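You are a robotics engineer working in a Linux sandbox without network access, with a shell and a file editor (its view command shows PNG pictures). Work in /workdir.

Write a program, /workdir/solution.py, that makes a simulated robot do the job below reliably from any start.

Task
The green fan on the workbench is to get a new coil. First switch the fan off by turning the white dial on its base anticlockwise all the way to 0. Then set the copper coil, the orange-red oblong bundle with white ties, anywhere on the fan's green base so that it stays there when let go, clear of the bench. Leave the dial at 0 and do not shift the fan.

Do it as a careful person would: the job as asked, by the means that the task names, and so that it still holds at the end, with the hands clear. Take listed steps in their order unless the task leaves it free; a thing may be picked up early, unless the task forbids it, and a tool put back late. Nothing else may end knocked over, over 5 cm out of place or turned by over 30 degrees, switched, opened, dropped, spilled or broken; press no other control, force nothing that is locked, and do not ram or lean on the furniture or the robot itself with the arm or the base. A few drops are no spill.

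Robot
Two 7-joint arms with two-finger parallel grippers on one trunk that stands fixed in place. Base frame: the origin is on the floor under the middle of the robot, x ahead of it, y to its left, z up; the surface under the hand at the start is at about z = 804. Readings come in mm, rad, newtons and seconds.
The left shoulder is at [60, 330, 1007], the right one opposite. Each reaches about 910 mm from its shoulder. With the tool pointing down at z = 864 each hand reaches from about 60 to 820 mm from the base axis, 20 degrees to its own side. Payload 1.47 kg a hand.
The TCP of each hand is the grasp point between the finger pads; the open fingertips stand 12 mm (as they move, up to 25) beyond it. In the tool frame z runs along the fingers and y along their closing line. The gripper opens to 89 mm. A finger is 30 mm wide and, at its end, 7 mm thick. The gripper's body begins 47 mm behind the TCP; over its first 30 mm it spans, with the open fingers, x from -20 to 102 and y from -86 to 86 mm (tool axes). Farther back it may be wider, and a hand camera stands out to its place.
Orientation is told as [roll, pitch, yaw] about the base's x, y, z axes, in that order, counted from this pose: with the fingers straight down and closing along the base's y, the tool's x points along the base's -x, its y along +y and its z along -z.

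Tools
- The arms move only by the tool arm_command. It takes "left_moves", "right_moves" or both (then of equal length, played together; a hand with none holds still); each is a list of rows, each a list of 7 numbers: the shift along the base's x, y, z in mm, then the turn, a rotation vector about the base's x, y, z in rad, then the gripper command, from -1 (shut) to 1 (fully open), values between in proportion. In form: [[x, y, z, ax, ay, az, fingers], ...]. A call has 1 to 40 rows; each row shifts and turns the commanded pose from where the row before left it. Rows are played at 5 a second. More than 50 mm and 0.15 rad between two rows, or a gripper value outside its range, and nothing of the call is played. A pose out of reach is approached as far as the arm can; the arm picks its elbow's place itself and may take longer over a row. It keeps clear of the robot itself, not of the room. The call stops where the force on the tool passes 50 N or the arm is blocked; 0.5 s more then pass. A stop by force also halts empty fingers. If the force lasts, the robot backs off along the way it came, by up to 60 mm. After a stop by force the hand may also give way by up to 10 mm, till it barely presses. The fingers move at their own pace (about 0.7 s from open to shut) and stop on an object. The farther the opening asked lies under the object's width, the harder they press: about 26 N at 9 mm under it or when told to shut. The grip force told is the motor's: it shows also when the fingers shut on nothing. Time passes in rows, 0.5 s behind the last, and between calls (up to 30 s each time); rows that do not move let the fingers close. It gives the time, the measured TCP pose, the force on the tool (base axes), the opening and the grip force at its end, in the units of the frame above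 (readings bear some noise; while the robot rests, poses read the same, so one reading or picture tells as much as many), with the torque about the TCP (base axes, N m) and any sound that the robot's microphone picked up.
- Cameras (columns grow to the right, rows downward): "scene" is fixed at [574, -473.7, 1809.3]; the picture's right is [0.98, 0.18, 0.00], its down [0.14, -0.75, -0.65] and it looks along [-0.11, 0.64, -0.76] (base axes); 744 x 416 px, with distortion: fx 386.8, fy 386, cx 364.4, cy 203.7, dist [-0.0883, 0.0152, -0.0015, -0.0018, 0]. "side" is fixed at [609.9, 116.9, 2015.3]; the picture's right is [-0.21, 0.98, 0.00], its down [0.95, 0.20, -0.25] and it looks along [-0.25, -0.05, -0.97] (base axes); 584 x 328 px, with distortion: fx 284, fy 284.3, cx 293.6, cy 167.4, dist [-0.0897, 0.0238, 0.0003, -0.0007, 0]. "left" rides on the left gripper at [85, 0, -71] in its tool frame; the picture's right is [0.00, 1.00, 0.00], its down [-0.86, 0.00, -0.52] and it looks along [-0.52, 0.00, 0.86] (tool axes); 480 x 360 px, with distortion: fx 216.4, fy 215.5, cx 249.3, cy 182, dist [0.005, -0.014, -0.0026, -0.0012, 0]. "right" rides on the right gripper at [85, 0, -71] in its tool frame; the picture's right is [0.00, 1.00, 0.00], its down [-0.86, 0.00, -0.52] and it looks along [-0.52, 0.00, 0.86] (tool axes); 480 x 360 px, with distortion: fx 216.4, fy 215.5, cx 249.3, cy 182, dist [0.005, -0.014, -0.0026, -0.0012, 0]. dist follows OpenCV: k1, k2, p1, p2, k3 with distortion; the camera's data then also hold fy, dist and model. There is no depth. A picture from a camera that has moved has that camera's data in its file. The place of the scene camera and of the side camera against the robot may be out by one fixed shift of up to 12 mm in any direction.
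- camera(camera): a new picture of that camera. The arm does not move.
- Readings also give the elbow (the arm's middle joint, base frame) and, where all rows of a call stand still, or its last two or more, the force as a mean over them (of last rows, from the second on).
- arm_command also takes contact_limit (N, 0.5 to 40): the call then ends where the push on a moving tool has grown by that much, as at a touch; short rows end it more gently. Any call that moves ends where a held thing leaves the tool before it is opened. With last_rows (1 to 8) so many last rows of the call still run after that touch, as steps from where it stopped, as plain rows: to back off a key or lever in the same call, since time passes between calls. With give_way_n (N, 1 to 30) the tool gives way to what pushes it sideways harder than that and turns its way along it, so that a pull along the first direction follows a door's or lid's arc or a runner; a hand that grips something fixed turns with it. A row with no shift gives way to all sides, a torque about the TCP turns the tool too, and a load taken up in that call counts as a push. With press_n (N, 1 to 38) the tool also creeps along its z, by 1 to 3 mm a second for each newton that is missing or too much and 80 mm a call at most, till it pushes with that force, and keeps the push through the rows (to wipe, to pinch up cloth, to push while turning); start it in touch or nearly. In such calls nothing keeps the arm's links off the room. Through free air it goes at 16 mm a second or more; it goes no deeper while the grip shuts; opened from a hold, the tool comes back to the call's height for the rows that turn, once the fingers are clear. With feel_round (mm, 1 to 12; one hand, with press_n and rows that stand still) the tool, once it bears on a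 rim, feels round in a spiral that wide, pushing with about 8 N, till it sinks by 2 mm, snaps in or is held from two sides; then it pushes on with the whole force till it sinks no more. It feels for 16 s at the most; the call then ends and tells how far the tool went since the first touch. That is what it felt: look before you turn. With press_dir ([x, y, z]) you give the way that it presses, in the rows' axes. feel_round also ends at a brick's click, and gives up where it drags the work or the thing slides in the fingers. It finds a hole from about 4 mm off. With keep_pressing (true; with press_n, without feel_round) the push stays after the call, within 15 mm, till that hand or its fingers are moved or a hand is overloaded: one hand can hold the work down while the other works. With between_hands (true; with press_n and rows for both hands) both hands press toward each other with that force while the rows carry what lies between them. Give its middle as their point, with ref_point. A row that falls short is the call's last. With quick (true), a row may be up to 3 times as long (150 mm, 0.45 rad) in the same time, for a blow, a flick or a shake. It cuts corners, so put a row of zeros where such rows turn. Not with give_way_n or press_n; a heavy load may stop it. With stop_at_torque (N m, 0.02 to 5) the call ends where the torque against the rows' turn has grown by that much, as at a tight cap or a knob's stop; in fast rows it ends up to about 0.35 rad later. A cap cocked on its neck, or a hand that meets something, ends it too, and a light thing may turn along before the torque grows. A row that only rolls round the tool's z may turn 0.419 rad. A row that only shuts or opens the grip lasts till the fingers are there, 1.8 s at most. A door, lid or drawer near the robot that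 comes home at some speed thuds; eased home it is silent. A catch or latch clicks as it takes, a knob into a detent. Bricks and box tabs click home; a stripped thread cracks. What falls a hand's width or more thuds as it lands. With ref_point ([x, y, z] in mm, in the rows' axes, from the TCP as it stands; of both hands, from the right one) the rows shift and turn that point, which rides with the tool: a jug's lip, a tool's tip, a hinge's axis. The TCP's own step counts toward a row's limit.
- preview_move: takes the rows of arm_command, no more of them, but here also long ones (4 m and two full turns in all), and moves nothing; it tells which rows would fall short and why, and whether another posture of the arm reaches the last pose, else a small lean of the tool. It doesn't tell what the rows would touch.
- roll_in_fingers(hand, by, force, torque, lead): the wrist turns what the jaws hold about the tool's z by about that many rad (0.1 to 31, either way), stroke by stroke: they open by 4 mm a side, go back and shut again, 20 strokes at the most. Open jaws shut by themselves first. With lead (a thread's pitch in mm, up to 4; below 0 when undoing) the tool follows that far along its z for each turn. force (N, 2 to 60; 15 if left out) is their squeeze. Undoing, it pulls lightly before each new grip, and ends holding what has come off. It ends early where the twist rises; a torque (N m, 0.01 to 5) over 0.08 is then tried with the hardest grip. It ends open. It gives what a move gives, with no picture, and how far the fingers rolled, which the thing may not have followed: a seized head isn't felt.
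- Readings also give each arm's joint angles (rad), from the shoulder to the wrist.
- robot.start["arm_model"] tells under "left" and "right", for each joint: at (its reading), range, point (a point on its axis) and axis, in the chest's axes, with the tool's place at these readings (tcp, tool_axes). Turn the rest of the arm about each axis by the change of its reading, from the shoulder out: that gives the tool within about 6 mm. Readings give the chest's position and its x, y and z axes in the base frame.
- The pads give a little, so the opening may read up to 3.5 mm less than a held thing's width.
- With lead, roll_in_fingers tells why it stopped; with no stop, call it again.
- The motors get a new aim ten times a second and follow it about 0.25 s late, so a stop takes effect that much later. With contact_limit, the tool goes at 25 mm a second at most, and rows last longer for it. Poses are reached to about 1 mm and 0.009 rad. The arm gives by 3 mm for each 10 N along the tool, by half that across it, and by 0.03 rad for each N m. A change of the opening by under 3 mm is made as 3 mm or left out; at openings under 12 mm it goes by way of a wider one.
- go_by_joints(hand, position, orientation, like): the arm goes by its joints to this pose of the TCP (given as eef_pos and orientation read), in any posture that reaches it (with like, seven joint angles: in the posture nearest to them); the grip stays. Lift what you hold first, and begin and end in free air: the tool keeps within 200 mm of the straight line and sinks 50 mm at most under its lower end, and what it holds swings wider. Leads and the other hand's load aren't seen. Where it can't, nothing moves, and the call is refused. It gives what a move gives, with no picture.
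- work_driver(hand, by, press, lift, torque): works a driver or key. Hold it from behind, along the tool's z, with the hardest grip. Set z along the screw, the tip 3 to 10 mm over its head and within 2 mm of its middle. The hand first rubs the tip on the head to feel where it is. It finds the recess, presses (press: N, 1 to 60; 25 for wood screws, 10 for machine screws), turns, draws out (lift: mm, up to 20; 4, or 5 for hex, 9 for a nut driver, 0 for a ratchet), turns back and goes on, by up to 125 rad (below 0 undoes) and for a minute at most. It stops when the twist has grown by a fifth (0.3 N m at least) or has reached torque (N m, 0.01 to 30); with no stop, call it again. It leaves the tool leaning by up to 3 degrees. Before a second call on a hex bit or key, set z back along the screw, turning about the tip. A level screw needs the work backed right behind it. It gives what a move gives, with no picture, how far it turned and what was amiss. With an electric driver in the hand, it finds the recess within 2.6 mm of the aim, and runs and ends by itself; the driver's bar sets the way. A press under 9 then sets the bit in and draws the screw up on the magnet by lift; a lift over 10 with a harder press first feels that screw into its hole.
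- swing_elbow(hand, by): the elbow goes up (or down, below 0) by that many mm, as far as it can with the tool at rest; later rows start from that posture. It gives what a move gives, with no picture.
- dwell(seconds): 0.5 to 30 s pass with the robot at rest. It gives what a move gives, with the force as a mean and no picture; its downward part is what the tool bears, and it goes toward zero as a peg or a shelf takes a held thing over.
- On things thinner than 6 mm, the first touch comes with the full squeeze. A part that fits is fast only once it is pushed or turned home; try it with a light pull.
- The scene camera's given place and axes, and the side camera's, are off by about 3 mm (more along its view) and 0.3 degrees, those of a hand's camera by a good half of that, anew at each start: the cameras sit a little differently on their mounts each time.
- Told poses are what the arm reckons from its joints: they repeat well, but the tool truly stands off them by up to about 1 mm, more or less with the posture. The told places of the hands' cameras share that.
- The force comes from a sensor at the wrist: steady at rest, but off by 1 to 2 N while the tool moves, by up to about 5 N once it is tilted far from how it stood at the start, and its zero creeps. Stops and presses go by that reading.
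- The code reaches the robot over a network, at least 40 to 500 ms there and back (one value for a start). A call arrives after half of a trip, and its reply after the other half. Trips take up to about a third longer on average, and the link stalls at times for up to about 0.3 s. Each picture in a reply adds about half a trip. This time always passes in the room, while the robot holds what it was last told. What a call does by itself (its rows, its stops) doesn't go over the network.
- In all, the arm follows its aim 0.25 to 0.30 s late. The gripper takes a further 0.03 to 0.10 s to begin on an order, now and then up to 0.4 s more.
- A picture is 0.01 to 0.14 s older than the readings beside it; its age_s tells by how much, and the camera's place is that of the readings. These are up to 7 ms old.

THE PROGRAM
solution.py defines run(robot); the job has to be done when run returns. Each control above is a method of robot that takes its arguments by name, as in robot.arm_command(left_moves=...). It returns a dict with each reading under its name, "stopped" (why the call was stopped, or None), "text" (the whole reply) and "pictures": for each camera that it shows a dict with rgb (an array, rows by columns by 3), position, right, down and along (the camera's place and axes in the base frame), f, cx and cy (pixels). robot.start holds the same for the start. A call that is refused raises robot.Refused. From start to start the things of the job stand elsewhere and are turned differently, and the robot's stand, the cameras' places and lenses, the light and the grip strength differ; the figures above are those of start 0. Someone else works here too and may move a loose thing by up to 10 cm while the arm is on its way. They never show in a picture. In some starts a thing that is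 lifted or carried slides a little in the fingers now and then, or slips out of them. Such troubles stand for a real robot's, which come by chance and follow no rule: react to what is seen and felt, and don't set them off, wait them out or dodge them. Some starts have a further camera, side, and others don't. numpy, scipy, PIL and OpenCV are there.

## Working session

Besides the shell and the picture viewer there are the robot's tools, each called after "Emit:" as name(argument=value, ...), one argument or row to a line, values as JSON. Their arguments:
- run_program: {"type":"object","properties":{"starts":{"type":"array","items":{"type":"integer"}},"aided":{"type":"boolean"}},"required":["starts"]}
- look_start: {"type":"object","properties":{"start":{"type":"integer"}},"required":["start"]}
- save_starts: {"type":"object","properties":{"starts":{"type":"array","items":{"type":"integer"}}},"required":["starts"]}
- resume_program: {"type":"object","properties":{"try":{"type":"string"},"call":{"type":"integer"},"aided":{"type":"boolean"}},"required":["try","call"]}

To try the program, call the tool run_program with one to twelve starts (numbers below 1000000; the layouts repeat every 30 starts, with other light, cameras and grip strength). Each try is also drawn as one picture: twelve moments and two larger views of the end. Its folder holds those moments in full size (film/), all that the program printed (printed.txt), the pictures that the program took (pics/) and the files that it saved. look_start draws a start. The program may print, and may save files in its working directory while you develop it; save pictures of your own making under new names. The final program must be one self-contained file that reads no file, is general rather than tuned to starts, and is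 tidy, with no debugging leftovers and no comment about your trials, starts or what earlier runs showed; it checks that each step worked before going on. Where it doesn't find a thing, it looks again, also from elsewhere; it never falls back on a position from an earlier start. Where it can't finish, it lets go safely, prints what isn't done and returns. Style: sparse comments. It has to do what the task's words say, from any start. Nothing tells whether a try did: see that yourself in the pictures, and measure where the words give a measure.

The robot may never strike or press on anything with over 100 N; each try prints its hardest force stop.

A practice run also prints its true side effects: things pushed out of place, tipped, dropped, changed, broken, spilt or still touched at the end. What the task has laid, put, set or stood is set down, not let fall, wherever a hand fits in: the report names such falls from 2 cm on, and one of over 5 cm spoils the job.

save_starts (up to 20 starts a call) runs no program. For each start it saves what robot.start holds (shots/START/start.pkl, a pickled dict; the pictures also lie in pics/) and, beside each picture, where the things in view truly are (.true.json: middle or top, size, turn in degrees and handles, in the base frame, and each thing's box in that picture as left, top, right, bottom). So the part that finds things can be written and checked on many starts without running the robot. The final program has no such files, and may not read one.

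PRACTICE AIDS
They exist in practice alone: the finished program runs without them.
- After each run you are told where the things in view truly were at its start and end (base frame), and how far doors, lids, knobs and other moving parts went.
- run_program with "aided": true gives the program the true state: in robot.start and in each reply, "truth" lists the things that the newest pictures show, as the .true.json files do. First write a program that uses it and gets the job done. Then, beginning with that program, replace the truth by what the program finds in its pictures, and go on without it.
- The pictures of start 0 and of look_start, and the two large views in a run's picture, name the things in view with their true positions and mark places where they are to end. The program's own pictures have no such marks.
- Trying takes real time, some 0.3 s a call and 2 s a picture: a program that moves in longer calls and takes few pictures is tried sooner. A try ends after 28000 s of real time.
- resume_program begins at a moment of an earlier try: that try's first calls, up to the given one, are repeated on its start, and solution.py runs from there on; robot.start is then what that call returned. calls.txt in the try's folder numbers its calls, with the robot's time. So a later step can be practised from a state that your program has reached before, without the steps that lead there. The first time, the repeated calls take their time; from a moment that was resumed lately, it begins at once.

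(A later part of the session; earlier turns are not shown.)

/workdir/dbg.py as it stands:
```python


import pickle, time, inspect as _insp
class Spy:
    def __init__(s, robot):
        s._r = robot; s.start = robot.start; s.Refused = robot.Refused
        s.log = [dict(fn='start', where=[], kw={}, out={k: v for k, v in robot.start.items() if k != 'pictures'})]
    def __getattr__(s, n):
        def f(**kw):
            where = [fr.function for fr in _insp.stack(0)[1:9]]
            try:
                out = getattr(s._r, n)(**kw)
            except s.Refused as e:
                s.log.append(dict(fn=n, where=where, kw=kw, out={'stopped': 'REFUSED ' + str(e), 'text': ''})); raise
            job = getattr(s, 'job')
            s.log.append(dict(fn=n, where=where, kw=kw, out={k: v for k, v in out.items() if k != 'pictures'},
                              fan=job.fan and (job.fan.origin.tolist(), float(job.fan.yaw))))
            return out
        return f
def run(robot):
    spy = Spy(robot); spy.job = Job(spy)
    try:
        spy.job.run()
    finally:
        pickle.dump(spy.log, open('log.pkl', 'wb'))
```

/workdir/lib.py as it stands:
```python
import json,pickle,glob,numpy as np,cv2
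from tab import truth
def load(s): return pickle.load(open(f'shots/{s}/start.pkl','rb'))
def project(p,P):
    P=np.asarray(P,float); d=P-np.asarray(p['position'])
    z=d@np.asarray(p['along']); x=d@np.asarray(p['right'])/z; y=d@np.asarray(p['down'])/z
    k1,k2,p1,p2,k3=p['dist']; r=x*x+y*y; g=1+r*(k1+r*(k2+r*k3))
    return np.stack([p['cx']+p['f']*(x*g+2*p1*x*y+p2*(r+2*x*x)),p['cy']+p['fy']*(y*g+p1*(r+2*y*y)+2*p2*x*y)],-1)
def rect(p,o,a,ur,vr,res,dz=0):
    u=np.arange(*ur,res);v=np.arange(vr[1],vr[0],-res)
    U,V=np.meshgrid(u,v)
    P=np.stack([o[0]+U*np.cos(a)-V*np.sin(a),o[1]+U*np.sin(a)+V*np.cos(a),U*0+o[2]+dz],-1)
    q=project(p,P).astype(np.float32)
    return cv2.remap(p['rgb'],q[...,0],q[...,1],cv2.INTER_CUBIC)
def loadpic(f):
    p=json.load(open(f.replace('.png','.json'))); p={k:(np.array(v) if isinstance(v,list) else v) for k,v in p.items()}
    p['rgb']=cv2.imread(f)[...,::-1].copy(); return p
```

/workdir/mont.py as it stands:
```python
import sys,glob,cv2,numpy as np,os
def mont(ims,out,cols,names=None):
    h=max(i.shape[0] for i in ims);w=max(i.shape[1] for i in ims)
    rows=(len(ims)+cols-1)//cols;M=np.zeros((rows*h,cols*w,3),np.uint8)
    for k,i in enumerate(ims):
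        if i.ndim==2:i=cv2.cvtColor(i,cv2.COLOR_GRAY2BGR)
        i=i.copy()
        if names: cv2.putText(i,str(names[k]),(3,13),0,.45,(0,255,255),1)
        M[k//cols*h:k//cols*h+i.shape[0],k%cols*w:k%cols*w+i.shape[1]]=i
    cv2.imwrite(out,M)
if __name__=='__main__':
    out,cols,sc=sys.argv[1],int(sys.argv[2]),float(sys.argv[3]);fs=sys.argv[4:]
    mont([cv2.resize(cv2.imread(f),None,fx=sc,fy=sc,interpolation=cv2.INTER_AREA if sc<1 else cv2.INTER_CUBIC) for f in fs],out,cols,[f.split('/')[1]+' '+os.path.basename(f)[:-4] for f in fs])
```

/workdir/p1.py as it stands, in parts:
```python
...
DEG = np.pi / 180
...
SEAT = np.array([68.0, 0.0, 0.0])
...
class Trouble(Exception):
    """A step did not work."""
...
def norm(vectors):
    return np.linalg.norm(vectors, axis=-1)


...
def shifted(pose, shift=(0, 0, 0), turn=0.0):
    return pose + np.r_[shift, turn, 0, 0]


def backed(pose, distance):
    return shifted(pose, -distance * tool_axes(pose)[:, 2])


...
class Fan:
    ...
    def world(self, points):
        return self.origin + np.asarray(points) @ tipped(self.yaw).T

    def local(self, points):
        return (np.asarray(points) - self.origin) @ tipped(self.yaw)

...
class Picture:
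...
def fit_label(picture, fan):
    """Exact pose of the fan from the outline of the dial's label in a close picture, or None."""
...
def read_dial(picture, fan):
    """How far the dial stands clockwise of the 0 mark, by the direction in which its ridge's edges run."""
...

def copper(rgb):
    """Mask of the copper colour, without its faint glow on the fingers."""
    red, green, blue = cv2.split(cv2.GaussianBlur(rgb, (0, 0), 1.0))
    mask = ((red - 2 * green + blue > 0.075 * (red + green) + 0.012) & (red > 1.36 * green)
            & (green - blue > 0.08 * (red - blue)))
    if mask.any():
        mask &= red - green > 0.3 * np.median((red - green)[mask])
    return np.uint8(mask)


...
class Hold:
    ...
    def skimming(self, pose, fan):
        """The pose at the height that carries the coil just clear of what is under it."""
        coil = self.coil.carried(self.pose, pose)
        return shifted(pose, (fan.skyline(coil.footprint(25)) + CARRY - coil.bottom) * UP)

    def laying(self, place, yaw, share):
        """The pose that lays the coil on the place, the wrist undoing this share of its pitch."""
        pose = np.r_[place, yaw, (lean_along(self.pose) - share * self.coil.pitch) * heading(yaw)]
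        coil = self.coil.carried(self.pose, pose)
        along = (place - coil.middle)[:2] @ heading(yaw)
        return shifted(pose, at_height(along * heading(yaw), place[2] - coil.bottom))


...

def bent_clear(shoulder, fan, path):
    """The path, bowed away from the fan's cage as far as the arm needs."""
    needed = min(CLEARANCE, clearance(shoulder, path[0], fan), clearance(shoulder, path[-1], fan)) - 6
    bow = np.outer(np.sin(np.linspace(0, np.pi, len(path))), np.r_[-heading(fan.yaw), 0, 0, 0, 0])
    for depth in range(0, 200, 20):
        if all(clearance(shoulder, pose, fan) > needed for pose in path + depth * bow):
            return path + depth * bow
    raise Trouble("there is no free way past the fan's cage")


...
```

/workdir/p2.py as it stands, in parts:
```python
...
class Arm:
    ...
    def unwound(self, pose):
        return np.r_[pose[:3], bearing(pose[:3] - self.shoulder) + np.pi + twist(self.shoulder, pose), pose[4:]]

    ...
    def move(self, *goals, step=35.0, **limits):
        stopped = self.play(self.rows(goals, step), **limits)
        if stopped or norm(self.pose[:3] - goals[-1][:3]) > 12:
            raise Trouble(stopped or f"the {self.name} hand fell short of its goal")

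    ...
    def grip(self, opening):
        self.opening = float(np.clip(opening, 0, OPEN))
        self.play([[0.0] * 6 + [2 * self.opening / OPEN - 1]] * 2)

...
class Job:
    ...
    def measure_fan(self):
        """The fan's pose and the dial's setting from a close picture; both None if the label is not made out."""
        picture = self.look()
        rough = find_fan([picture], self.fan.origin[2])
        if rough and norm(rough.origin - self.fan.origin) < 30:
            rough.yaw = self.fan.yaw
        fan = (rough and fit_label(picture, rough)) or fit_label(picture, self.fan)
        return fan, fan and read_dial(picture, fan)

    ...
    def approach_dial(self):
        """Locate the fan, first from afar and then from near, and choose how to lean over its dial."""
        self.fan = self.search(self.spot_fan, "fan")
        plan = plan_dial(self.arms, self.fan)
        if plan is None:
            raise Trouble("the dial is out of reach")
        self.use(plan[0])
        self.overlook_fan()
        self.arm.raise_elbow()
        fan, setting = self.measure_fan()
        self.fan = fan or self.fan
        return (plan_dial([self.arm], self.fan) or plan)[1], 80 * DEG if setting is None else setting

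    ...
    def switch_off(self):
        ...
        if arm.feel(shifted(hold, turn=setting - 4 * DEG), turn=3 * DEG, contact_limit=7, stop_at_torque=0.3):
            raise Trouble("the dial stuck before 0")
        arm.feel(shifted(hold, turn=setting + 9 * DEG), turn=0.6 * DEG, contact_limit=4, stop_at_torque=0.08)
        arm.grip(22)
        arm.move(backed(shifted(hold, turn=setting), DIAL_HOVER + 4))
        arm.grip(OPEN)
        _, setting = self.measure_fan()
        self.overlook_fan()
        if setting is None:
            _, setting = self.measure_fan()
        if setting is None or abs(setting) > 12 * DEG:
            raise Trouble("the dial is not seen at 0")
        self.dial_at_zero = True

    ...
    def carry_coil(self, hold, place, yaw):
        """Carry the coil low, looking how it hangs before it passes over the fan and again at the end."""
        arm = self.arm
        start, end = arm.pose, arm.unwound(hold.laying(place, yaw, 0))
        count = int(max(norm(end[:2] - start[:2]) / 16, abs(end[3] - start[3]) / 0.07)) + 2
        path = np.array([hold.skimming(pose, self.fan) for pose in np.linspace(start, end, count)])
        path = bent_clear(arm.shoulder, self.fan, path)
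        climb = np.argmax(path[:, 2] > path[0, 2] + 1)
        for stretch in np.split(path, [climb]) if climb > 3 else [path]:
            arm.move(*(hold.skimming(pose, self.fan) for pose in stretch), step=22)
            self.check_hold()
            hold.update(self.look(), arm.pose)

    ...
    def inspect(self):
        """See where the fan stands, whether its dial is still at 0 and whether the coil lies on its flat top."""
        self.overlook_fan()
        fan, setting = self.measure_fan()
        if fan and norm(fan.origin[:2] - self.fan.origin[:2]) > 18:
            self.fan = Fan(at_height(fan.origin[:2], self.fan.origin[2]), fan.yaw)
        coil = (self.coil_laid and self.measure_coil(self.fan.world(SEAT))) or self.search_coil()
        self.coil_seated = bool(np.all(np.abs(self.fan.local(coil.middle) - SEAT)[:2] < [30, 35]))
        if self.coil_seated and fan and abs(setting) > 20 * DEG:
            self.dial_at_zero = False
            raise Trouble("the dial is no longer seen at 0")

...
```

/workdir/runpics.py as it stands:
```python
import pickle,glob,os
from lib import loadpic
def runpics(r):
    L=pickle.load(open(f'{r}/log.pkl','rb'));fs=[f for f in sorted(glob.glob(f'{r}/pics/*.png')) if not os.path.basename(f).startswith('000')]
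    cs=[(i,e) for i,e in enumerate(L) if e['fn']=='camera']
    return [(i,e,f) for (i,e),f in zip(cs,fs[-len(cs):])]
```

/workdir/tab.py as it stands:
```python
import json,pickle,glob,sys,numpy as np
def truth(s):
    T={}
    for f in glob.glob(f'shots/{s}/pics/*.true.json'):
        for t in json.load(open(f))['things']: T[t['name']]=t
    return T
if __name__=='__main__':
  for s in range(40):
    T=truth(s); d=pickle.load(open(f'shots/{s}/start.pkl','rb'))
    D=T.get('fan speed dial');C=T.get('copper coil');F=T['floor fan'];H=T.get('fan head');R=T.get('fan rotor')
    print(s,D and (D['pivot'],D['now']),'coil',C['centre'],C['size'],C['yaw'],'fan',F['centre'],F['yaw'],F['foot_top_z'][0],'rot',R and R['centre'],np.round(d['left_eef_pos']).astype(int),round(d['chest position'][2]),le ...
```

Emit:
run_program(
  starts=[10,8,14,9,11,3],
  aided=true,
)

```text
start 10: the program ran to its end; ended at 120 s after 81 calls; force stops 0; side effects: none; picture: runs/019_start10/film.png
truly, at the start (base frame, mm): fan speed dial middle [530.0, 121.0, 873.0], turned to 80.0 degrees (shut 0.0, open 120.0); copper coil middle [375.0, -98.0, 824.0], turned -1.0 degrees; floor fan middle [593.0, 150.0, 1006.0], turned 90.0 degrees; fan rotor middle [694.0, 142.0, 1341.0], turned to 44887.0 degrees (shut 0.0, open 360.0)
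truly, at the end (base frame, mm): fan speed dial middle [530.0, 121.0, 873.0], turned to 0.0 degrees (shut 0.0, open 120.0); copper coil middle [592.0, 151.0, 882.0], turned 48.0 degrees; floor fan middle [593.0, 150.0, 1006.0], turned 90.0 degrees
truly, parts that move: fan speed dial turns from 0 (shut) to 120 (open) degrees: 80 at the start, 0 to 80 on the way, 0 at the end; fan rotor turns from 0 (shut) to 360 (open) degrees: 44887 at the start, 44887 to 253331 on the way, 253331 at the end; left bench drawer slides from 0 (shut) to 320 (open) mm: 0 at the start, 0 to 0 on the way, 0 at the end; fan head turns from 0 (shut) to -24 (open) degrees: -0.2 at the start, -0.2 to -0.2 on the way, -0.2 at the end
Setback: TEST set down at 165
The dial is at 0.
The coil lies on the fan's base.

start 8: the program ran to its end; ended at 124 s after 82 calls; force stops 0; side effects: none; picture: runs/019_start8/film.png
truly, at the start (base frame, mm): fan speed dial middle [458.0, 122.0, 869.0], turned to 80.0 degrees (shut 0.0, open 120.0); copper coil middle [284.0, -109.0, 820.0], turned -137.0 degrees; floor fan middle [519.0, 156.0, 1002.0], turned 94.0 degrees; fan rotor middle [620.0, 154.0, 1337.0], turned to 45489.0 degrees (shut 0.0, open 360.0); fan head middle [661.0, 212.0, 1305.0], turned to -0.2 degrees (shut 0.0, open -24.0)
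truly, at the end (base frame, mm): fan speed dial middle [458.0, 122.0, 869.0], turned to 0.0 degrees (shut 0.0, open 120.0); copper coil middle [514.0, 152.0, 878.0], turned -128.0 degrees; floor fan middle [519.0, 156.0, 1002.0], turned 94.0 degrees; fan rotor middle [620.0, 154.0, 1337.0], turned to 261437.5 degrees (shut 0.0, open 360.0); fan head middle [661.0, 212.0, 1305.0], turned to -0.2 degrees (shut 0.0, open -24.0)
truly, parts that move: fan speed dial turns from 0 (shut) to 120 (open) degrees: 80 at the start, 0 to 80.2 on the way, 0 at the end; fan rotor turns from 0 (shut) to 360 (open) degrees: 45489 at the start, 45489 to 261438 on the way, 261438 at the end; fan head turns from 0 (shut) to -24 (open) degrees: -0.2 at the start, -0.2 to -0.2 on the way, -0.2 at the end; left bench drawer slides from 0 (shut) to 320 (open) mm: 0 at the start, 0 to 0 on the way, 0 at the end; middle bench drawer slides from 0 (shut) to 320 (open) mm: 0 at the start, 0 to 0 on the way, 0 at the end
Setback: TEST set down at 35
The dial is at 0.
The coil lies on the fan's base.

start 14: the program ran to its end; ended at 184 s after 109 calls; force stops 0; side effects: none; picture: runs/019_start14/film.png
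truly, at the start (base frame, mm): fan speed dial middle [584.0, 97.0, 873.0], turned to 80.0 degrees (shut 0.0, open 120.0); copper coil middle [330.0, -20.0, 824.0], turned 157.0 degrees; floor fan middle [652.0, 111.0, 1006.0], turned 76.0 degrees
truly, at the end (base frame, mm): fan speed dial middle [584.0, 97.0, 873.0], turned to 0.0 degrees (shut 0.0, open 120.0); copper coil middle [649.0, 114.0, 882.0], turned -146.0 degrees; floor fan middle [652.0, 111.0, 1006.0], turned 76.0 degrees
truly, parts that move: fan speed dial turns from 0 (shut) to 120 (open) degrees: 80 at the start, -0 to 80 on the way, 0 at the end; left bench drawer slides from 0 (shut) to 320 (open) mm: 0 at the start, 0 to 0 on the way, 0 at the end; fan rotor turns from 0 (shut) to 360 (open) degrees: 94238.7 at the start, 94238.7 to 304527 on the way, 304527 at the end; fan head turns from 0 (shut) to -24 (open) degrees: -0.2 at the start, -0.2 to -0.2 on the way, -0.2 at the end
Setback: TEST set down at 200
The dial is at 0.
The coil lies on the fan's base.

start 9: the program ran to its end; ended at 126 s after 84 calls; force stops 0; side effects: none; picture: runs/019_start9/film.png
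truly, at the start (base frame, mm): fan speed dial middle [480.0, 161.0, 868.0], turned to 80.0 degrees (shut 0.0, open 120.0); copper coil middle [388.0, -132.0, 819.0], turned 175.0 degrees; floor fan middle [531.0, 208.0, 1001.0], turned 107.0 degrees; fan rotor middle [630.0, 229.0, 1336.0], turned to 45970.5 degrees (shut 0.0, open 360.0); fan head middle [657.0, 295.0, 1304.0], turned to -0.2 degrees (shut 0.0, open -24.0)
truly, at the end (base frame, mm): fan speed dial middle [480.0, 161.0, 868.0], turned to 0.0 degrees (shut 0.0, open 120.0); copper coil middle [526.0, 210.0, 883.0], turned -125.0 degrees; floor fan middle [531.0, 208.0, 1001.0], turned 107.0 degrees; fan rotor middle [630.0, 229.0, 1336.0], turned to 259440.9 degrees (shut 0.0, open 360.0); fan head middle [657.0, 295.0, 1304.0], turned to -0.2 degrees (shut 0.0, open -24.0)
truly, parts that move: fan speed dial turns from 0 (shut) to 120 (open) degrees: 80 at the start, 0 to 80.1 on the way, 0 at the end; fan rotor turns from 0 (shut) to 360 (open) degrees: 45970.5 at the start, 45970.5 to 259441 on the way, 259441 at the end; fan head turns from 0 (shut) to -24 (open) degrees: -0.2 at the start, -0.2 to -0.2 on the way, -0.2 at the end; left bench drawer slides from 0 (shut) to 320 (open) mm: 0 at the start, 0 to 0 on the way, 0 at the end; middle bench drawer slides from 0 (shut) to 320 (open) mm: 0 at the start, 0 to 0 on the way, 0 at the end
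Setback: TEST set down at 145
The dial is at 0.
The coil lies on the fan's base.

start 11: the program ran to its end; ended at 305 s after 177 calls; force stops 0; side effects: none; picture: runs/019_start11/film.png
truly, at the start (base frame, mm): fan speed dial middle [542.0, 41.0, 865.0], turned to 80.0 degrees (shut 0.0, open 120.0); copper coil middle [295.0, -178.0, 817.0], turned -46.0 degrees; floor fan middle [607.0, 65.0, 998.0], turned 85.0 degrees; fan rotor middle [707.0, 48.0, 1334.0], turned to 44586.1 degrees (shut 0.0, open 360.0)
truly, at the end (base frame, mm): fan speed dial middle [542.0, 41.0, 865.0], turned to 21.6 degrees (shut 0.0, open 120.0); copper coil middle [604.0, 69.0, 875.0], turned -137.0 degrees; floor fan middle [607.0, 65.0, 998.0], turned 85.0 degrees
truly, parts that move: fan speed dial turns from 0 (shut) to 120 (open) degrees: 80 at the start, 0 to 80 on the way, 21.6 at the end; fan rotor turns from 0 (shut) to 360 (open) degrees: 44586.1 at the start, 44586.1 to 597954 on the way, 597954 at the end; left bench drawer slides from 0 (shut) to 320 (open) mm: 0 at the start, 0 to 0 on the way, 0 at the end; middle bench drawer slides from 0 (shut) to 320 (open) mm: 0 at the start, 0 to 0 on the way, 0 at the end; fan head turns from 0 (shut) to -24 (open) degrees: -0.2 at the start, -0.2 to -0.2 on the way, -0.2 at the end
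Setback: the coil slid in the fingers
Setback: TEST set down at 185
Setback: stopped in row 17 (left hand): the held thing left the tool; the commanded pose is now the measured one
Setback: stopped in row 4 (left hand): the held thing left the tool; the commanded pose is now the measured one
The dial is at 0.
The coil lies on the fan's base.

start 3: the program ran to its end; ended at 136 s after 80 calls; force stops 0; side effects: raw lining was pushed out of place; picture: runs/019_start3/film.png
truly, at the start (base frame, mm): fan speed dial middle [518.0, 105.0, 869.0], turned to 80.0 degrees (shut 0.0, open 120.0); copper coil middle [450.0, -133.0, 820.0], turned -29.0 degrees; floor fan middle [580.0, 137.0, 1002.0], turned 93.0 degrees; fan rotor middle [681.0, 133.0, 1338.0], turned to 45308.4 degrees (shut 0.0, open 360.0)
truly, at the end (base frame, mm): fan speed dial middle [518.0, 105.0, 869.0], turned to 0.1 degrees (shut 0.0, open 120.0); copper coil middle [574.0, 142.0, 878.0], turned 51.0 degrees; floor fan middle [580.0, 137.0, 1002.0], turned 93.0 degrees
truly, parts that move: fan speed dial turns from 0 (shut) to 120 (open) degrees: 80 at the start, 0 to 80 on the way, 0.1 at the end; fan rotor turns from 0 (shut) to 360 (open) degrees: 45308.4 at the start, 45308.4 to 276447 on the way, 276447 at the end; left bench drawer slides from 0 (shut) to 320 (open) mm: 0 at the start, 0 to 0 on the way, 0 at the end; fan head turns from 0 (shut) to -24 (open) degrees: -0.2 at the start, -0.2 to -0.2 on the way, -0.2 at the end
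Setback: TEST set down at 120
The dial is at 0.
The coil lies on the fan's base.
```

```bash
cd /workdir && cat brief.py && python - <<'EOF'
import pickle
L=pickle.load(open('runs/019_start11/log.pkl','rb'))
last=None
for i,e in enumerate(L):
    D=next((t for t in e['out'].get('truth',[]) if t['name']=='fan speed dial'),None)
    if D and D['now']!=last: print(i,e['where'][:3],D['now']); last=D['now']
EOF
python brief.py 019_start11 60 180 | cut -c1-150
```

```text
import pickle,sys,numpy as np
from p1 import *
L=pickle.load(open(f'runs/{sys.argv[1]}/log.pkl','rb'));a,b=int(sys.argv[2]),int(sys.argv[3])
def c(v): return ','.join(f'{x:.0f}' for x in v)
last=None
for i,e in enumerate(L):
    if not a<=i<=b or e['fn']!='arm_command': continue
    o=e['out'];w=[x for x in e['where'] if x not in('play','run','<listcomp>','travel','look')][:2]
    C={t['name']:t for t in o.get('truth',[])}.get('copper coil')
    h='left' if 'left_moves' in e['kw'] else 'right'
    cs=C and f"coil {c(C['centre'])} y{C['yaw']:g} t{C['tilt']}"
    if cs==last and not o['stopped'] and w[0]!='feel' or (cs==last and w[1]=='let_go' and not o['stopped']): continue
    print(i,w[0],w[1][:5],h[0],c(o[h+'_eef_pos']),c(np.array(o[h+'_orientation'])[1:]/DEG),'F',c(o[h+'_wrist_force']),f"w{o[h+'_width']:.0f}",cs if cs!=last else '','*' if o['stopped'] else '')
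    last=cs
0 [] 80.0
16 ['play', 'feel', 'switch_off'] 79.8
17 ['play', 'move', 'switch_off'] 79.9
19 ['play', 'feel', 'switch_off'] 0.0
135 ['play', 'feel', 'reach_round_coil'] 0.2
138 ['play', 'grip', 'lift_coil'] 21.6
65 move hover l 336,-92,918 15,173 F 0,-0,0 w88 coil 340,-93,817 y-46 t0 
73 feel reach l 335,-95,830 30,-136 F 0,0,-0 w66  
75 grip lift_ l 335,-95,831 30,-136 F -0,-0,-0 w48 coil 338,-92,817 y-46 t0 
76 move lift_ l 334,-96,858 30,-136 F 0,0,-3 w48 coil 338,-92,844 y-46 t0 
78 move carry l 365,-75,868 29,-148 F -0,-0,-3 w48 coil 369,-72,854 y-57 t1 
80 move carry l 438,-25,947 30,-172 F 0,-0,-3 w48 coil 443,-25,933 y-82 t1 
82 feel let_g l 438,-25,889 30,-173 F -0,-0,-2 w48 coil 443,-25,872 y-82 t3 *
83 grip let_g l 438,-25,889 30,-173 F 0,0,0 w60 coil 437,-27,846 y-84 t27 
105 feel reach l 434,-24,860 30,-178 F 0,0,0 w62  
107 grip lift_ l 432,-25,861 30,-178 F -1,-2,2 w48 coil 436,-25,846 y-88 t29 
108 move lift_ l 433,-24,888 30,-178 F 0,-0,-3 w48 coil 436,-24,873 y-88 t29 
110 move carry l 600,71,976 30,133 F 0,-0,1 w0 coil 573,62,885 y-141 t32 *
135 feel reach l 569,74,899 30,129 F 0,0,2 w73  *
138 grip lift_ l 568,74,902 30,129 F -1,-1,4 w60 coil 576,64,885 y-141 t32 
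139 move lift_ l 568,75,928 30,129 F 0,-0,-2 w60 coil 576,65,910 y-141 t32 
141 move carry l 596,78,966 30,133 F 0,0,1 w0 coil 604,69,875 y-132 t0 *
162 feel reach l 603,74,885 30,138 F 0,-0,1 w58  
164 grip lift_ l 603,74,885 30,138 F 1,-0,0 w48 coil 606,71,875 y-132 t0 
165 move lift_ l 603,75,912 30,138 F 0,0,-3 w48 coil 606,71,902 y-132 t0 
167 move carry l 600,73,947 30,133 F 0,-0,-2 w48 coil 603,69,937 y-136 t0 
169 move lay_c l 600,72,922 30,133 F 0,-0,-2 w48 coil 603,69,912 y-136 t0 
170 feel lay_c l 601,73,885 30,133 F 0,-0,-2 w48 coil 604,69,875 y-137 t0 *
```

```bash
cd /workdir && python brief.py 019_start3 30 80 | cut -c1-150; cat t5.py
```

```text
31 move hover l 469,-90,903 30,67 F 0,-0,0 w89 coil 450,-133,820 y-29 t0 
37 feel reach l 453,-126,834 30,61 F -0,0,0 w66  
39 grip lift_ l 453,-126,834 30,62 F 0,0,-0 w48 coil 450,-133,821 y-29 t0 
40 move lift_ l 452,-126,862 30,62 F -0,0,-3 w48 coil 449,-133,849 y-29 t0 
42 move carry l 524,38,949 30,109 F 0,0,-3 w48 coil 527,30,935 y19 t0 
44 feel let_g l 524,38,913 30,109 F 0,0,-2 w48 coil 527,30,899 y19 t0 *
45 grip let_g l 524,37,913 30,109 F 0,0,-0 w60 coil 560,-50,840 y28 t19 
46 feel let_g l 515,64,961 30,109 F -0,0,-0 w60 coil 561,-50,840 y28 t19 
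65 feel reach l 555,-43,850 30,118 F 0,0,0 w62  
67 grip lift_ l 555,-43,850 30,118 F 0,0,0 w48 coil 560,-51,840 y28 t19 
68 move lift_ l 554,-42,878 30,118 F 0,0,-3 w48 coil 559,-51,868 y28 t19 
70 move carry l 571,144,962 30,141 F 0,0,-3 w48 coil 579,138,940 y50 t18 
72 move lay_c l 561,152,939 49,141 F 0,0,-2 w48 coil 574,142,921 y51 t1 
73 feel lay_c l 561,152,897 49,141 F 0,0,-3 w48 coil 574,142,879 y51 t1 *
74 grip lay_c l 561,152,898 50,141 F 0,0,0 w62 coil 574,142,878 y51 t0 
import sys
from runpics import *
from p1 import *
np.set_printoptions(suppress=True,precision=1,linewidth=170)
D=[]
for r in sorted(sum([glob.glob('runs/'+a) for a in sys.argv[1:]],[])):
  for i,e,f in runpics(r):
    if 'measure_fan' not in e['where'] or 'truth' not in e['out']: continue
    p=Picture(loadpic(f));fan0=Fan(np.array(e['fan'][0]),e['fan'][1]);fan=fit_label(p,fan0)
    d=[t for t in e['out']['truth'] if t['name']=='fan speed dial'][0]
    if fan is None: print('nofit',r,i);continue
    err=fan.origin-d['pivot']+2*UP
    if norm(err)>11: print('bad',r,i,err)
    D.append((e['where'][2],read_dial(p,fan)/DEG-d['now']))
for w in sorted({d[0] for d in D}):
    E=np.array([d[1] for d in D if d[0]==w]);print(w,len(E),'%.1f %.1f %.0f %.0f'%(E.mean(),E.std(),E.min(),E.max()))
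```

```bash
cd /workdir && python t5.py '01[0125689]*' | tail -22; cat > t8.py <<'EOF'
import sys
from runpics import *
from p1 import *
from mont import mont
np.set_printoptions(suppress=True,precision=1,linewidth=170)
D=[]
for r in sorted(glob.glob('runs/01[0125689]*')+glob.glob('runs/02*')):
  for i,e,f in runpics(r):
    if e['where'][1]!='measure_fan' or 'truth' not in e['out']: continue
    p=Picture(loadpic(f));fan0=Fan(np.array(e['fan'][0]),e['fan'][1]);fan=fit_label(p,fan0)
    T={t['name']:t for t in e['out']['truth']}
    if e['where'][2]=='inspect' and norm(fan0.local(T['copper coil']['centre'])[:2]-SEAT[:2])>25: continue
    D.append((r[5:],i,e['where'][2],p,fan0,fan,T['fan speed dial']['now']))
pickle.dump(D,open('dial.pkl','wb'))
print([(d[0][1:3]+d[0][9:],d[5] and round(read_dial(d[3],d[5])/DEG-d[6])) for d in D if d[2]=='inspect'])
EOF
python t8.py
```

```text
bad runs/012_start13 48 [ 8.4 -1.  -7.4]
approach_dial 56 0.5 1.8 -5 4
centre_on_dial 112 2.3 4.1 -6 12
inspect 91 -2.5 1.1 -5 0
switch_off 58 0.0 1.0 -4 1
[('101', -4), ('1010', -3), ('1011', -3), ('1013', -3), ('102', -3), ('103', -3), ('104', -2), ('105', -4), ('105', -3), ('105', -4), ('106', -3), ('107', -2), ('107', -2), ('108', -2), ('109', -3), ('1114', -5), ('1115', -3), ('1116', -3), ('1117', -3), ('1118', -4), ('1119', -5), ('1121', -4), ('1122', -3), ('1124', -4), ('1125', -2), ('1127', -2), ('1128', -2), ('1212', -4), ('1213', -1), ('1215', -2), ('1216', -3), ('1218', -2), ('1229', -2), ('1520', -3), ('1523', -3), ('1529', -4), ('157', -2), ('161', -4), ('1610', 0), ('1611', -3), ('1614', -4), ('162', -3), ('163', -2), ('168', -2), ('168', -1), ('168', -3), ('169', -3), ('180', -3), ('184', -3), ('186', -5), ('189', -2), ('1910', -1), ('1911', -3), ('1911', -4), ('1914', -4), ('193',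 -1), ('198', -1), ('198', -4), ('199', -2)]
```

```bash
cd /workdir && cp p1.py p1_v17.py && cp p2.py p2_v17.py && python - <<'EOF'
from p1 import *
import pickle
D=pickle.load(open('dial.pkl','rb'))
for w in ('inspect','switch_off'):
    E=np.array([read_dial(d[3],d[4])/DEG-d[6] for d in D if d[2]==w]);print(w,'with stored pose',len(E),E.mean().round(1),E.std().round(1),E.min().round(),E.max().round())
EOF
```

```text
inspect with stored pose 59 -3.9 4.0 -11.0 3.0
switch_off with stored pose 58 -0.0 1.8 -8.0 1.0
```

```bash
cd /workdir && python - <<'EOF'
s=open('p1.py').read()
s=s.replace('''def copper(rgb):''','''def at_zero(setting):
    return -12 * DEG < setting < 5 * DEG


def copper(rgb):''')
s=s.replace('''def bent_clear(shoulder, fan, path):''','''def swung_in(fan, start, end):
    """A path that crosses the base's rim at the front, from where a coil that slips slides back the way it came."""
    far, near = sorted(fan.local([start[:3], end[:3]]), key=lambda point: point[0])
    bow = fan.world([far[0], near[1], 0])[:2] - (start + end)[:2] / 2
    count = int(max(norm(end[:2] - start[:2]) / 14, abs(end[3] - start[3]) / 0.07)) + 2
    share = np.linspace(0, 1, count)
    return np.linspace(start, end, count) + np.outer(2 * share * (1 - share), np.r_[bow, 0, 0, 0, 0])


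def bent_clear(shoulder, fan, path):''')
open('p1.py','w').write(s)
s=open('p2.py').read()
a='''        count = int(max(norm(end[:2] - start[:2]) / 16, abs(end[3] - start[3]) / 0.07)) + 2
        path = np.array([hold.skimming(pose, self.fan) for pose in np.linspace(start, end, count)])
        path = bent_clear(arm.shoulder, self.fan, path)
'''
assert a in s
s=s.replace('''        start, end = arm.pose, arm.unwound(hold.laying(place, yaw, 0))
'''+a,'''        path = swung_in(self.fan, arm.pose, arm.unwound(hold.laying(place, yaw, 0)))
        path = bent_clear(arm.shoulder, self.fan, np.array([hold.skimming(pose, self.fan) for pose in path]))
''')
s=s.replace('''"""The fan's pose and the dial's setting from a close picture; both None if the label is not made out."""''','''"""The fan's pose (None if its label is not made out) and the dial's setting, from a close picture."""''')
s=s.replace("return fan, fan and read_dial(picture, fan)","return fan, read_dial(picture, fan or self.fan)")
s=s.replace("80 * DEG if setting is None else setting","setting if fan else 80 * DEG")
a='''        if setting is None:
            _, setting = self.measure_fan()
        if setting is None or abs(setting) > 12 * DEG:
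'''
assert a in s
s=s.replace(a,'''        if not at_zero(setting):
''')
a="if self.coil_seated and fan and abs(setting) > 20 * DEG:"
assert a in s
s=s.replace(a,"if self.coil_seated and not at_zero(setting):")
open('p2.py','w').write(s)
EOF
cat t2.py
```

```text
from p1 import *
from lib import load,truth
import os,collections
from types import SimpleNamespace as NS
from multiprocessing import Pool
def one(s):
    d=load(s);T=truth(s);rng=np.random.default_rng(s);out=[]
    fan=Fan(np.array(T['fan speed dial']['pivot'])-[0,0,2],(T['floor fan']['yaw']-62.1)*DEG)
    arms=[NS(side=k,shoulder=np.array(d['chest position'])+d['arm_model'][n]['point'][0]) for n,k in(('left',1),('right',-1))]
    for k in range(2):
        c=Coil(np.array(T['copper coil']['centre'])+k*at_height(100*heading(rng.uniform(0,7)),0),(T['copper coil']['yaw']+90)*DEG,COIL_HALF)
        g=plan_grasps(arms,fan,c)
        if not g: out.append((s,k,'none'));continue
        arm,yaw,lean,sy=g[0]
        if sy is None: out.append((s,k,'stop',plan_stopover(arms,arm,fan,lean,c) is not None));continue
        un=lambda p:np.r_[p[:3], bearing(p[:3] - arm.shoulder) + np.pi + twist(arm.shoulder, p), p[4:]]
        p=un(coil_pose(c.middle,yaw,lean));c=c.facing(p[3]);h=Hold(p,c,c);e=un(h.laying(fan.world(SEAT),sy,0))
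        path=np.array([h.skimming(q,fan) for q in np.linspace(p,e,25)]);b=bent_clear(arm.shoulder,fan,path)
        b2=[h.skimming(q,fan) for q in b]
        out.append((s,k,'ok',arm.side,round(lean/DEG),round(abs(sy-fan.yaw)/DEG-90),round(abs(b-path).max()),round(min(clearance(arm.shoulder,q,fan) for q in b2)),round(min(clearance(arm.shoulder,shifted(q,28*UP),fan) for q in b2)),round(max(norm(wrist_point(arm.shoulder,shifted(q,28*UP))-arm.shoulder) for q in b2))))
    return out
R=sum(Pool().map(one,sorted(map(int,os.listdir('shots')))),[])
print([r for r in R if r[2]!='ok'])
R=[r for r in R if r[2]=='ok']
for k,n in((3,'side'),(4,'lean'),(5,'skew'),(6,'bow')): print(n,dict(collections.Counter(r[k] for r in R)))
for k in(7,8,9): print(np.percentile([r[k] for r in R],[0,5,25,50,95,100]))
```

```bash
cd /workdir && python t2.py | tail -8 | cut -c1-400; sed -e 's/np.linspace(p,e,25)/swung_in(fan,p,e)/' -e 's/for q in b2))))$/for q in b2)),round(min(norm(wrist_point(arm.shoulder,q)-arm.shoulder) for q in b2)),round(max(abs(q[3]-bearing(q[:3]-arm.shoulder)-np.pi) for q in b2)\/DEG),round(max(norm(np.diff(b,axis=0)[:,:2]))),round(min(fan.local(np.array(b2)[:,:3]),key=lambda q:abs(q[0]+60))[1])))/' -e 's/for k in(7,8,9)/for k in range(7,14)/' t2.py > t2b.py; python t2b.py | tail -11 | cut -c1-300
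```

```text
[]
side {1: 196, -1: 4}
lean {30: 192, 35: 1, 40: 6, 45: 1}
skew {20: 198, 30: 2}
bow {0: 170, 34: 3, 33: 4, 50: 1, 17: 3, 15: 3, 19: 4, 36: 6, 37: 1, 57: 1, 54: 2, 18: 1, 31: 1}
[26. 28. 33. 37. 37. 66.]
[ 7. 13. 17. 20. 20. 43.]
[328.   403.9  455.75 500.   613.   643.  ]
side {1: 196, -1: 4}
lean {30: 192, 35: 1, 40: 6, 45: 1}
skew {20: 198, 30: 2}
bow {0: 198, 19: 1, 18: 1}
[26. 37. 37. 37. 37. 66.]
[ 5. 20. 20. 20. 20. 43.]
[324.   403.9  458.25 500.   613.   643.  ]
[221.   243.85 296.75 342.5  501.55 596.  ]
[ 18.    22.95  36.    53.    88.05 105.  ]
[14. 19. 23. 25. 27. 27.]
[-263.    -19.05   -3.      4.     16.     33.  ]
```

```bash
cd /workdir && sed -i 's/for pose in stretch), step=22)/for pose in stretch))/' p2.py && cat > varD.py <<'EOF'


_feel, _switch, _zero = Arm.feel, Job.switch_off, at_zero
STATE = {'n': 0}
def feel(self, goal, step=35.0, turn=0.13, **limits):
    if STATE['n'] == 1 and limits.get('stop_at_torque') == 0.3:
        goal = shifted(goal, turn=-STATE['x'] * DEG)
    if STATE['n'] == 1 and limits.get('stop_at_torque') == 0.08:
        self.grip(22)
        self.move(backed(self.pose, 30))
        return True
    return _feel(self, goal, step, turn, **limits)
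def switch(self):
    global at_zero
    STATE['n'] += 1
    x = [t for t in self.robot.start['truth'] if t['name'] == 'fan speed dial'][0]['centre'][0]
    STATE['x'] = (3, 14, 33)[int(x) % 3]
    at_zero = (lambda s: True) if STATE['n'] == 1 else _zero
    try:
        _switch(self)
    finally:
        at_zero = _zero
Arm.feel, Job.switch_off = feel, switch
EOF
cat p1.py p2.py varD.py dbg.py > solution.py
```

```text
(no output)
```

Emit:
run_program(
  starts=[0,2,3,4,8],
  aided=true,
)

```text
start 0: the program ran to its end; ended at 116 s after 55 calls; force stops 0; side effects: none; picture: runs/020_start0/film.png
truly, at the start (base frame, mm): fan speed dial middle [495.0, 110.0, 870.0], turned to 80.0 degrees (shut 0.0, open 120.0); copper coil middle [455.0, -141.0, 822.0], turned -69.0 degrees; floor fan middle [543.0, 160.0, 1003.0], turned 111.0 degrees; fan rotor middle [641.0, 188.0, 1339.0], turned to 44766.7 degrees (shut 0.0, open 360.0); fan head middle [663.0, 256.0, 1307.0], turned to -0.2 degrees (shut 0.0, open -24.0)
truly, at the end (base frame, mm): fan speed dial middle [495.0, 110.0, 870.0], turned to 0.0 degrees (shut 0.0, open 120.0); copper coil middle [541.0, 162.0, 880.0], turned -111.0 degrees; floor fan middle [543.0, 160.0, 1003.0], turned 111.0 degrees; fan rotor middle [641.0, 188.0, 1339.0], turned to 311165.8 degrees (shut 0.0, open 360.0); fan head middle [663.0, 256.0, 1307.0], turned to -0.2 degrees (shut 0.0, open -24.0)
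truly, parts that move: fan speed dial turns from 0 (shut) to 120 (open) degrees: 80 at the start, 0 to 80 on the way, 0 at the end; fan rotor turns from 0 (shut) to 360 (open) degrees: 44766.7 at the start, 44766.7 to 311166 on the way, 311166 at the end; fan head turns from 0 (shut) to -24 (open) degrees: -0.2 at the start, -0.2 to -0.2 on the way, -0.2 at the end; left bench drawer slides from 0 (shut) to 320 (open) mm: 0 at the start, 0 to 0 on the way, 0 at the end
The dial is at 0.
The coil lies on the fan's base.

start 2: the program ran to its end; ended at 190 s after 102 calls; force stops 0; side effects: none; picture: runs/020_start2/film.png
truly, at the start (base frame, mm): fan speed dial middle [607.0, 127.0, 874.0], turned to 80.0 degrees (shut 0.0, open 120.0); copper coil middle [362.0, -21.0, 826.0], turned -172.0 degrees; floor fan middle [675.0, 144.0, 1007.0], turned 80.0 degrees
truly, at the end (base frame, mm): fan speed dial middle [607.0, 127.0, 874.0], turned to 0.0 degrees (shut 0.0, open 120.0); copper coil middle [672.0, 149.0, 884.0], turned -143.0 degrees; floor fan middle [675.0, 144.0, 1007.0], turned 80.0 degrees
truly, parts that move: fan speed dial turns from 0 (shut) to 120 (open) degrees: 80 at the start, -0 to 80 on the way, 0 at the end; left bench drawer slides from 0 (shut) to 320 (open) mm: 0 at the start, 0 to 0 on the way, 0 at the end; fan rotor turns from 0 (shut) to 360 (open) degrees: 98210.4 at the start, 98210.4 to 743523 on the way, 743523 at the end; fan head turns from 0 (shut) to -24 (open) degrees: -0.2 at the start, -0.2 to -0.2 on the way, -0.2 at the end
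Setback: the dial is no longer seen at 0
The dial is at 0.
The coil lies on the fan's base.

start 3: the program ran to its end; ended at 170 s after 100 calls; force stops 0; side effects: none; picture: runs/020_start3/film.png
truly, at the start (base frame, mm): fan speed dial middle [518.0, 105.0, 869.0], turned to 80.0 degrees (shut 0.0, open 120.0); copper coil middle [450.0, -133.0, 820.0], turned -29.0 degrees; floor fan middle [580.0, 137.0, 1002.0], turned 93.0 degrees; fan rotor middle [681.0, 133.0, 1338.0], turned to 45308.4 degrees (shut 0.0, open 360.0)
truly, at the end (base frame, mm): fan speed dial middle [518.0, 105.0, 869.0], turned to 0.0 degrees (shut 0.0, open 120.0); copper coil middle [577.0, 139.0, 878.0], turned 51.0 degrees; floor fan middle [580.0, 137.0, 1002.0], turned 93.0 degrees
truly, parts that move: fan speed dial turns from 0 (shut) to 120 (open) degrees: 80 at the start, 0 to 80 on the way, 0 at the end; fan rotor turns from 0 (shut) to 360 (open) degrees: 45308.4 at the start, 45308.4 to 644054 on the way, 644054 at the end; left bench drawer slides from 0 (shut) to 320 (open) mm: 0 at the start, 0 to 0 on the way, 0 at the end; fan head turns from 0 (shut) to -24 (open) degrees: -0.2 at the start, -0.2 to -0.2 on the way, -0.2 at the end
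Setback: the dial is no longer seen at 0
The dial is at 0.
The coil lies on the fan's base.

start 4: the program ran to its end; ended at 163 s after 102 calls; force stops 0; side effects: none; picture: runs/020_start4/film.png
truly, at the start (base frame, mm): fan speed dial middle [737.0, 81.0, 874.0], turned to 80.0 degrees (shut 0.0, open 120.0); copper coil middle [421.0, -9.0, 826.0], turned 115.0 degrees; floor fan middle [789.0, 127.0, 1007.0], turned 107.0 degrees
truly, at the end (base frame, mm): fan speed dial middle [737.0, 81.0, 874.0], turned to 0.0 degrees (shut 0.0, open 120.0); copper coil middle [788.0, 128.0, 884.0], turned 65.0 degrees; floor fan middle [789.0, 127.0, 1007.0], turned 107.0 degrees
truly, parts that move: fan speed dial turns from 0 (shut) to 120 (open) degrees: 80 at the start, -0 to 80 on the way, 0 at the end; left bench drawer slides from 0 (shut) to 320 (open) mm: 0 at the start, 0 to 0 on the way, 0 at the end; fan head turns from 0 (shut) to -24 (open) degrees: -0.2 at the start, -0.2 to -0.2 on the way, -0.2 at the end; fan rotor turns from 0 (shut) to 360 (open) degrees: 405644 at the start, 405644 to 629972 on the way, 629972 at the end
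Setback: the dial is no longer seen at 0
The dial is at 0.
The coil lies on the fan's base.

start 8: the program ran to its end; ended at 160 s after 105 calls; force stops 0; side effects: none; picture: runs/020_start8/film.png
truly, at the start (base frame, mm): fan speed dial middle [458.0, 122.0, 869.0], turned to 80.0 degrees (shut 0.0, open 120.0); copper coil middle [284.0, -109.0, 820.0], turned -137.0 degrees; floor fan middle [519.0, 156.0, 1002.0], turned 94.0 degrees; fan rotor middle [620.0, 154.0, 1337.0], turned to 45489.0 degrees (shut 0.0, open 360.0); fan head middle [661.0, 212.0, 1305.0], turned to -0.2 degrees (shut 0.0, open -24.0)
truly, at the end (base frame, mm): fan speed dial middle [458.0, 122.0, 869.0], turned to 0.0 degrees (shut 0.0, open 120.0); copper coil middle [516.0, 158.0, 878.0], turned -128.0 degrees; floor fan middle [519.0, 156.0, 1002.0], turned 94.0 degrees; fan rotor middle [620.0, 154.0, 1337.0], turned to 622835.8 degrees (shut 0.0, open 360.0); fan head middle [661.0, 212.0, 1305.0], turned to -0.2 degrees (shut 0.0, open -24.0)
truly, parts that move: fan speed dial turns from 0 (shut) to 120 (open) degrees: 80 at the start, 0 to 80 on the way, 0 at the end; fan rotor turns from 0 (shut) to 360 (open) degrees: 45489 at the start, 45489 to 622836 on the way, 622836 at the end; fan head turns from 0 (shut) to -24 (open) degrees: -0.2 at the start, -0.2 to -0.2 on the way, -0.2 at the end; left bench drawer slides from 0 (shut) to 320 (open) mm: 0 at the start, 0 to 0 on the way, 0 at the end; middle bench drawer slides from 0 (shut) to 320 (open) mm: 0 at the start, 0 to 0 on the way, 0 at the end
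Setback: the dial is no longer seen at 0
The dial is at 0.
The coil lies on the fan's base.
```

```bash
cd /workdir && python audit.py '020*' | cut -c1-330; python - <<'EOF'
import pickle,glob
for r in sorted(glob.glob('runs/020*')):
    L=pickle.load(open(r+'/log.pkl','rb'))
    last=None;o=[]
    for i,e in enumerate(L):
        D=next((t for t in e['out'].get('truth',[]) if t['name']=='fan speed dial'),None)
        if D and (last is None or abs(D['now']-last)>0.5): o.append((i,D['now'])); last=D['now']
    print(r,o)
EOF
```

```text
020_start0 n56 t116 Fmax 3.0@45 |l Fz-2.0 rel[0. 0. 0.] tilt0>0 at[69.3 -0.5 18.3]
020_start2 n103 t190 Fmax 3.1@38 |l Fz-2.5 rel[ 0.  0. -2.] tilt2>0 at[67.2  3.4 18.1] |l Tz-0.04 err[ 0.6 -0.   0.2] d-0.0 |l Fz-1.7 rel[ 0.  1. -2.] tilt2>0 at[68.   1.9 17.8]
     ['the dial is no longer seen at 0']
020_start3 n101 t170 Fmax 3.6@87 |l Fz-2.4 rel[ 0. -1. -1.] tilt1>0 at[67.6 -1.3 17.6] |l Tz-0.07 err[ 0.2 -0.1 -0.2] d-0.0 |l Fz-1.2 rel[-1.  0. -3.] tilt2>0 at[67.9 -1.  17.2]
     ['the dial is no longer seen at 0']
020_start4 n103 t163 Fmax 3.3@90 |l Fz-1.9 rel[ 0.  0. -3.] tilt2>0 at[69.2 -0.5 18.5] |l Tz-0.05 err[-0.4 -0.8  0.4] d-0.0 |l Fz-0.5 rel[0. 0. 0.] tilt1>0 at[70.2 -2.3 17.6]
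     ['the dial is no longer seen at 0']
020_start8 n106 t160 Fmax 2.5@95 |l Fz-2.0 rel[ 0.  0. -2.] tilt0>0 at[67.2  0.6 18.3] |l Tz-0.06 err[0.7 1.1 0.2] d-0.0 |l Fz-2.2 rel[0. 0. 0.] tilt0>0 at[67.1 -1.  17.8]
     ['the dial is no longer seen at 0']
runs/020_start0 [(0, 80.0), (19, 0.0)]
runs/020_start2 [(0, 80.0), (19, 26.8), (20, 40.0), (69, 0.1)]
runs/020_start3 [(0, 80.0), (19, 40.1), (67, 0.0)]
runs/020_start4 [(0, 80.0), (19, 40.2), (69, 0.4)]
runs/020_start8 [(0, 80.0), (19, 40.1), (72, 0.0)]
```

```bash
cd /workdir && python - <<'EOF'
from lib import truth
print({s:(round(truth(s)['fan speed dial']['centre'][0]),round(truth(s)['fan speed dial']['centre'][1])) for s in range(30)})
EOF
cat > varE.py <<'EOF'


_carry = Job.carry_coil
STATE = {'n': 0}
TABLE = {}
def carry(self, hold, place, yaw):
    STATE['n'] += 1
    if STATE['n'] > 1:
        return _carry(self, hold, place, yaw)
    x = [t for t in self.robot.start['truth'] if t['name'] == 'fan speed dial'][0]['centre'][:2]
    d = TABLE[min(TABLE, key=lambda k: norm(np.array(k) - x))]
    arm = self.arm
    path = swung_in(self.fan, arm.pose, arm.unwound(hold.laying(place, yaw, 0)))
    path = bent_clear(arm.shoulder, self.fan, np.array([hold.skimming(pose, self.fan) for pose in path]))
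    k = np.argmin(abs(self.fan.local(path[:, :3])[:, 0] - d))
    try:
        arm.move(*path[:k + 1])
    except Trouble:
        STATE['n'] = 0
        raise
    arm.grip(60)
    raise Trouble('TEST drop at %d' % d)
Job.carry_coil = carry
EOF
```

```text
{0: (495, 110), 1: (621, 32), 2: (607, 127), 3: (518, 105), 4: (737, 81), 5: (526, 159), 6: (588, 228), 7: (659, 28), 8: (458, 122), 9: (480, 161), 10: (530, 121), 11: (542, 41), 12: (450, 113), 13: (628, 16), 14: (584, 97), 15: (656, 109), 16: (545, 119), 17: (523, 149), 18: (466, 202), 19: (586, 80), 20: (520, 72), 21: (704, 59), 22: (529, 75), 23: (418, 139), 24: (696, 30), 25: (556, 134), 26: (604, 120), 27: (602, 118), 28: (540, 95), 29: (612, 81)}
```

```bash
cd /workdir && sed -i 's/^TABLE = {}/TABLE = {(495,110):-70,(518,105):-50,(526,159):-95,(480,161):-30,(530,121):-115,(545,119):-10,(584,97):10,(586,80):30,(607,127):-135,(540,95):-60}/' varE.py && cat p1.py p2.py varE.py dbg.py > solution.py
```

```text
(no output)
```

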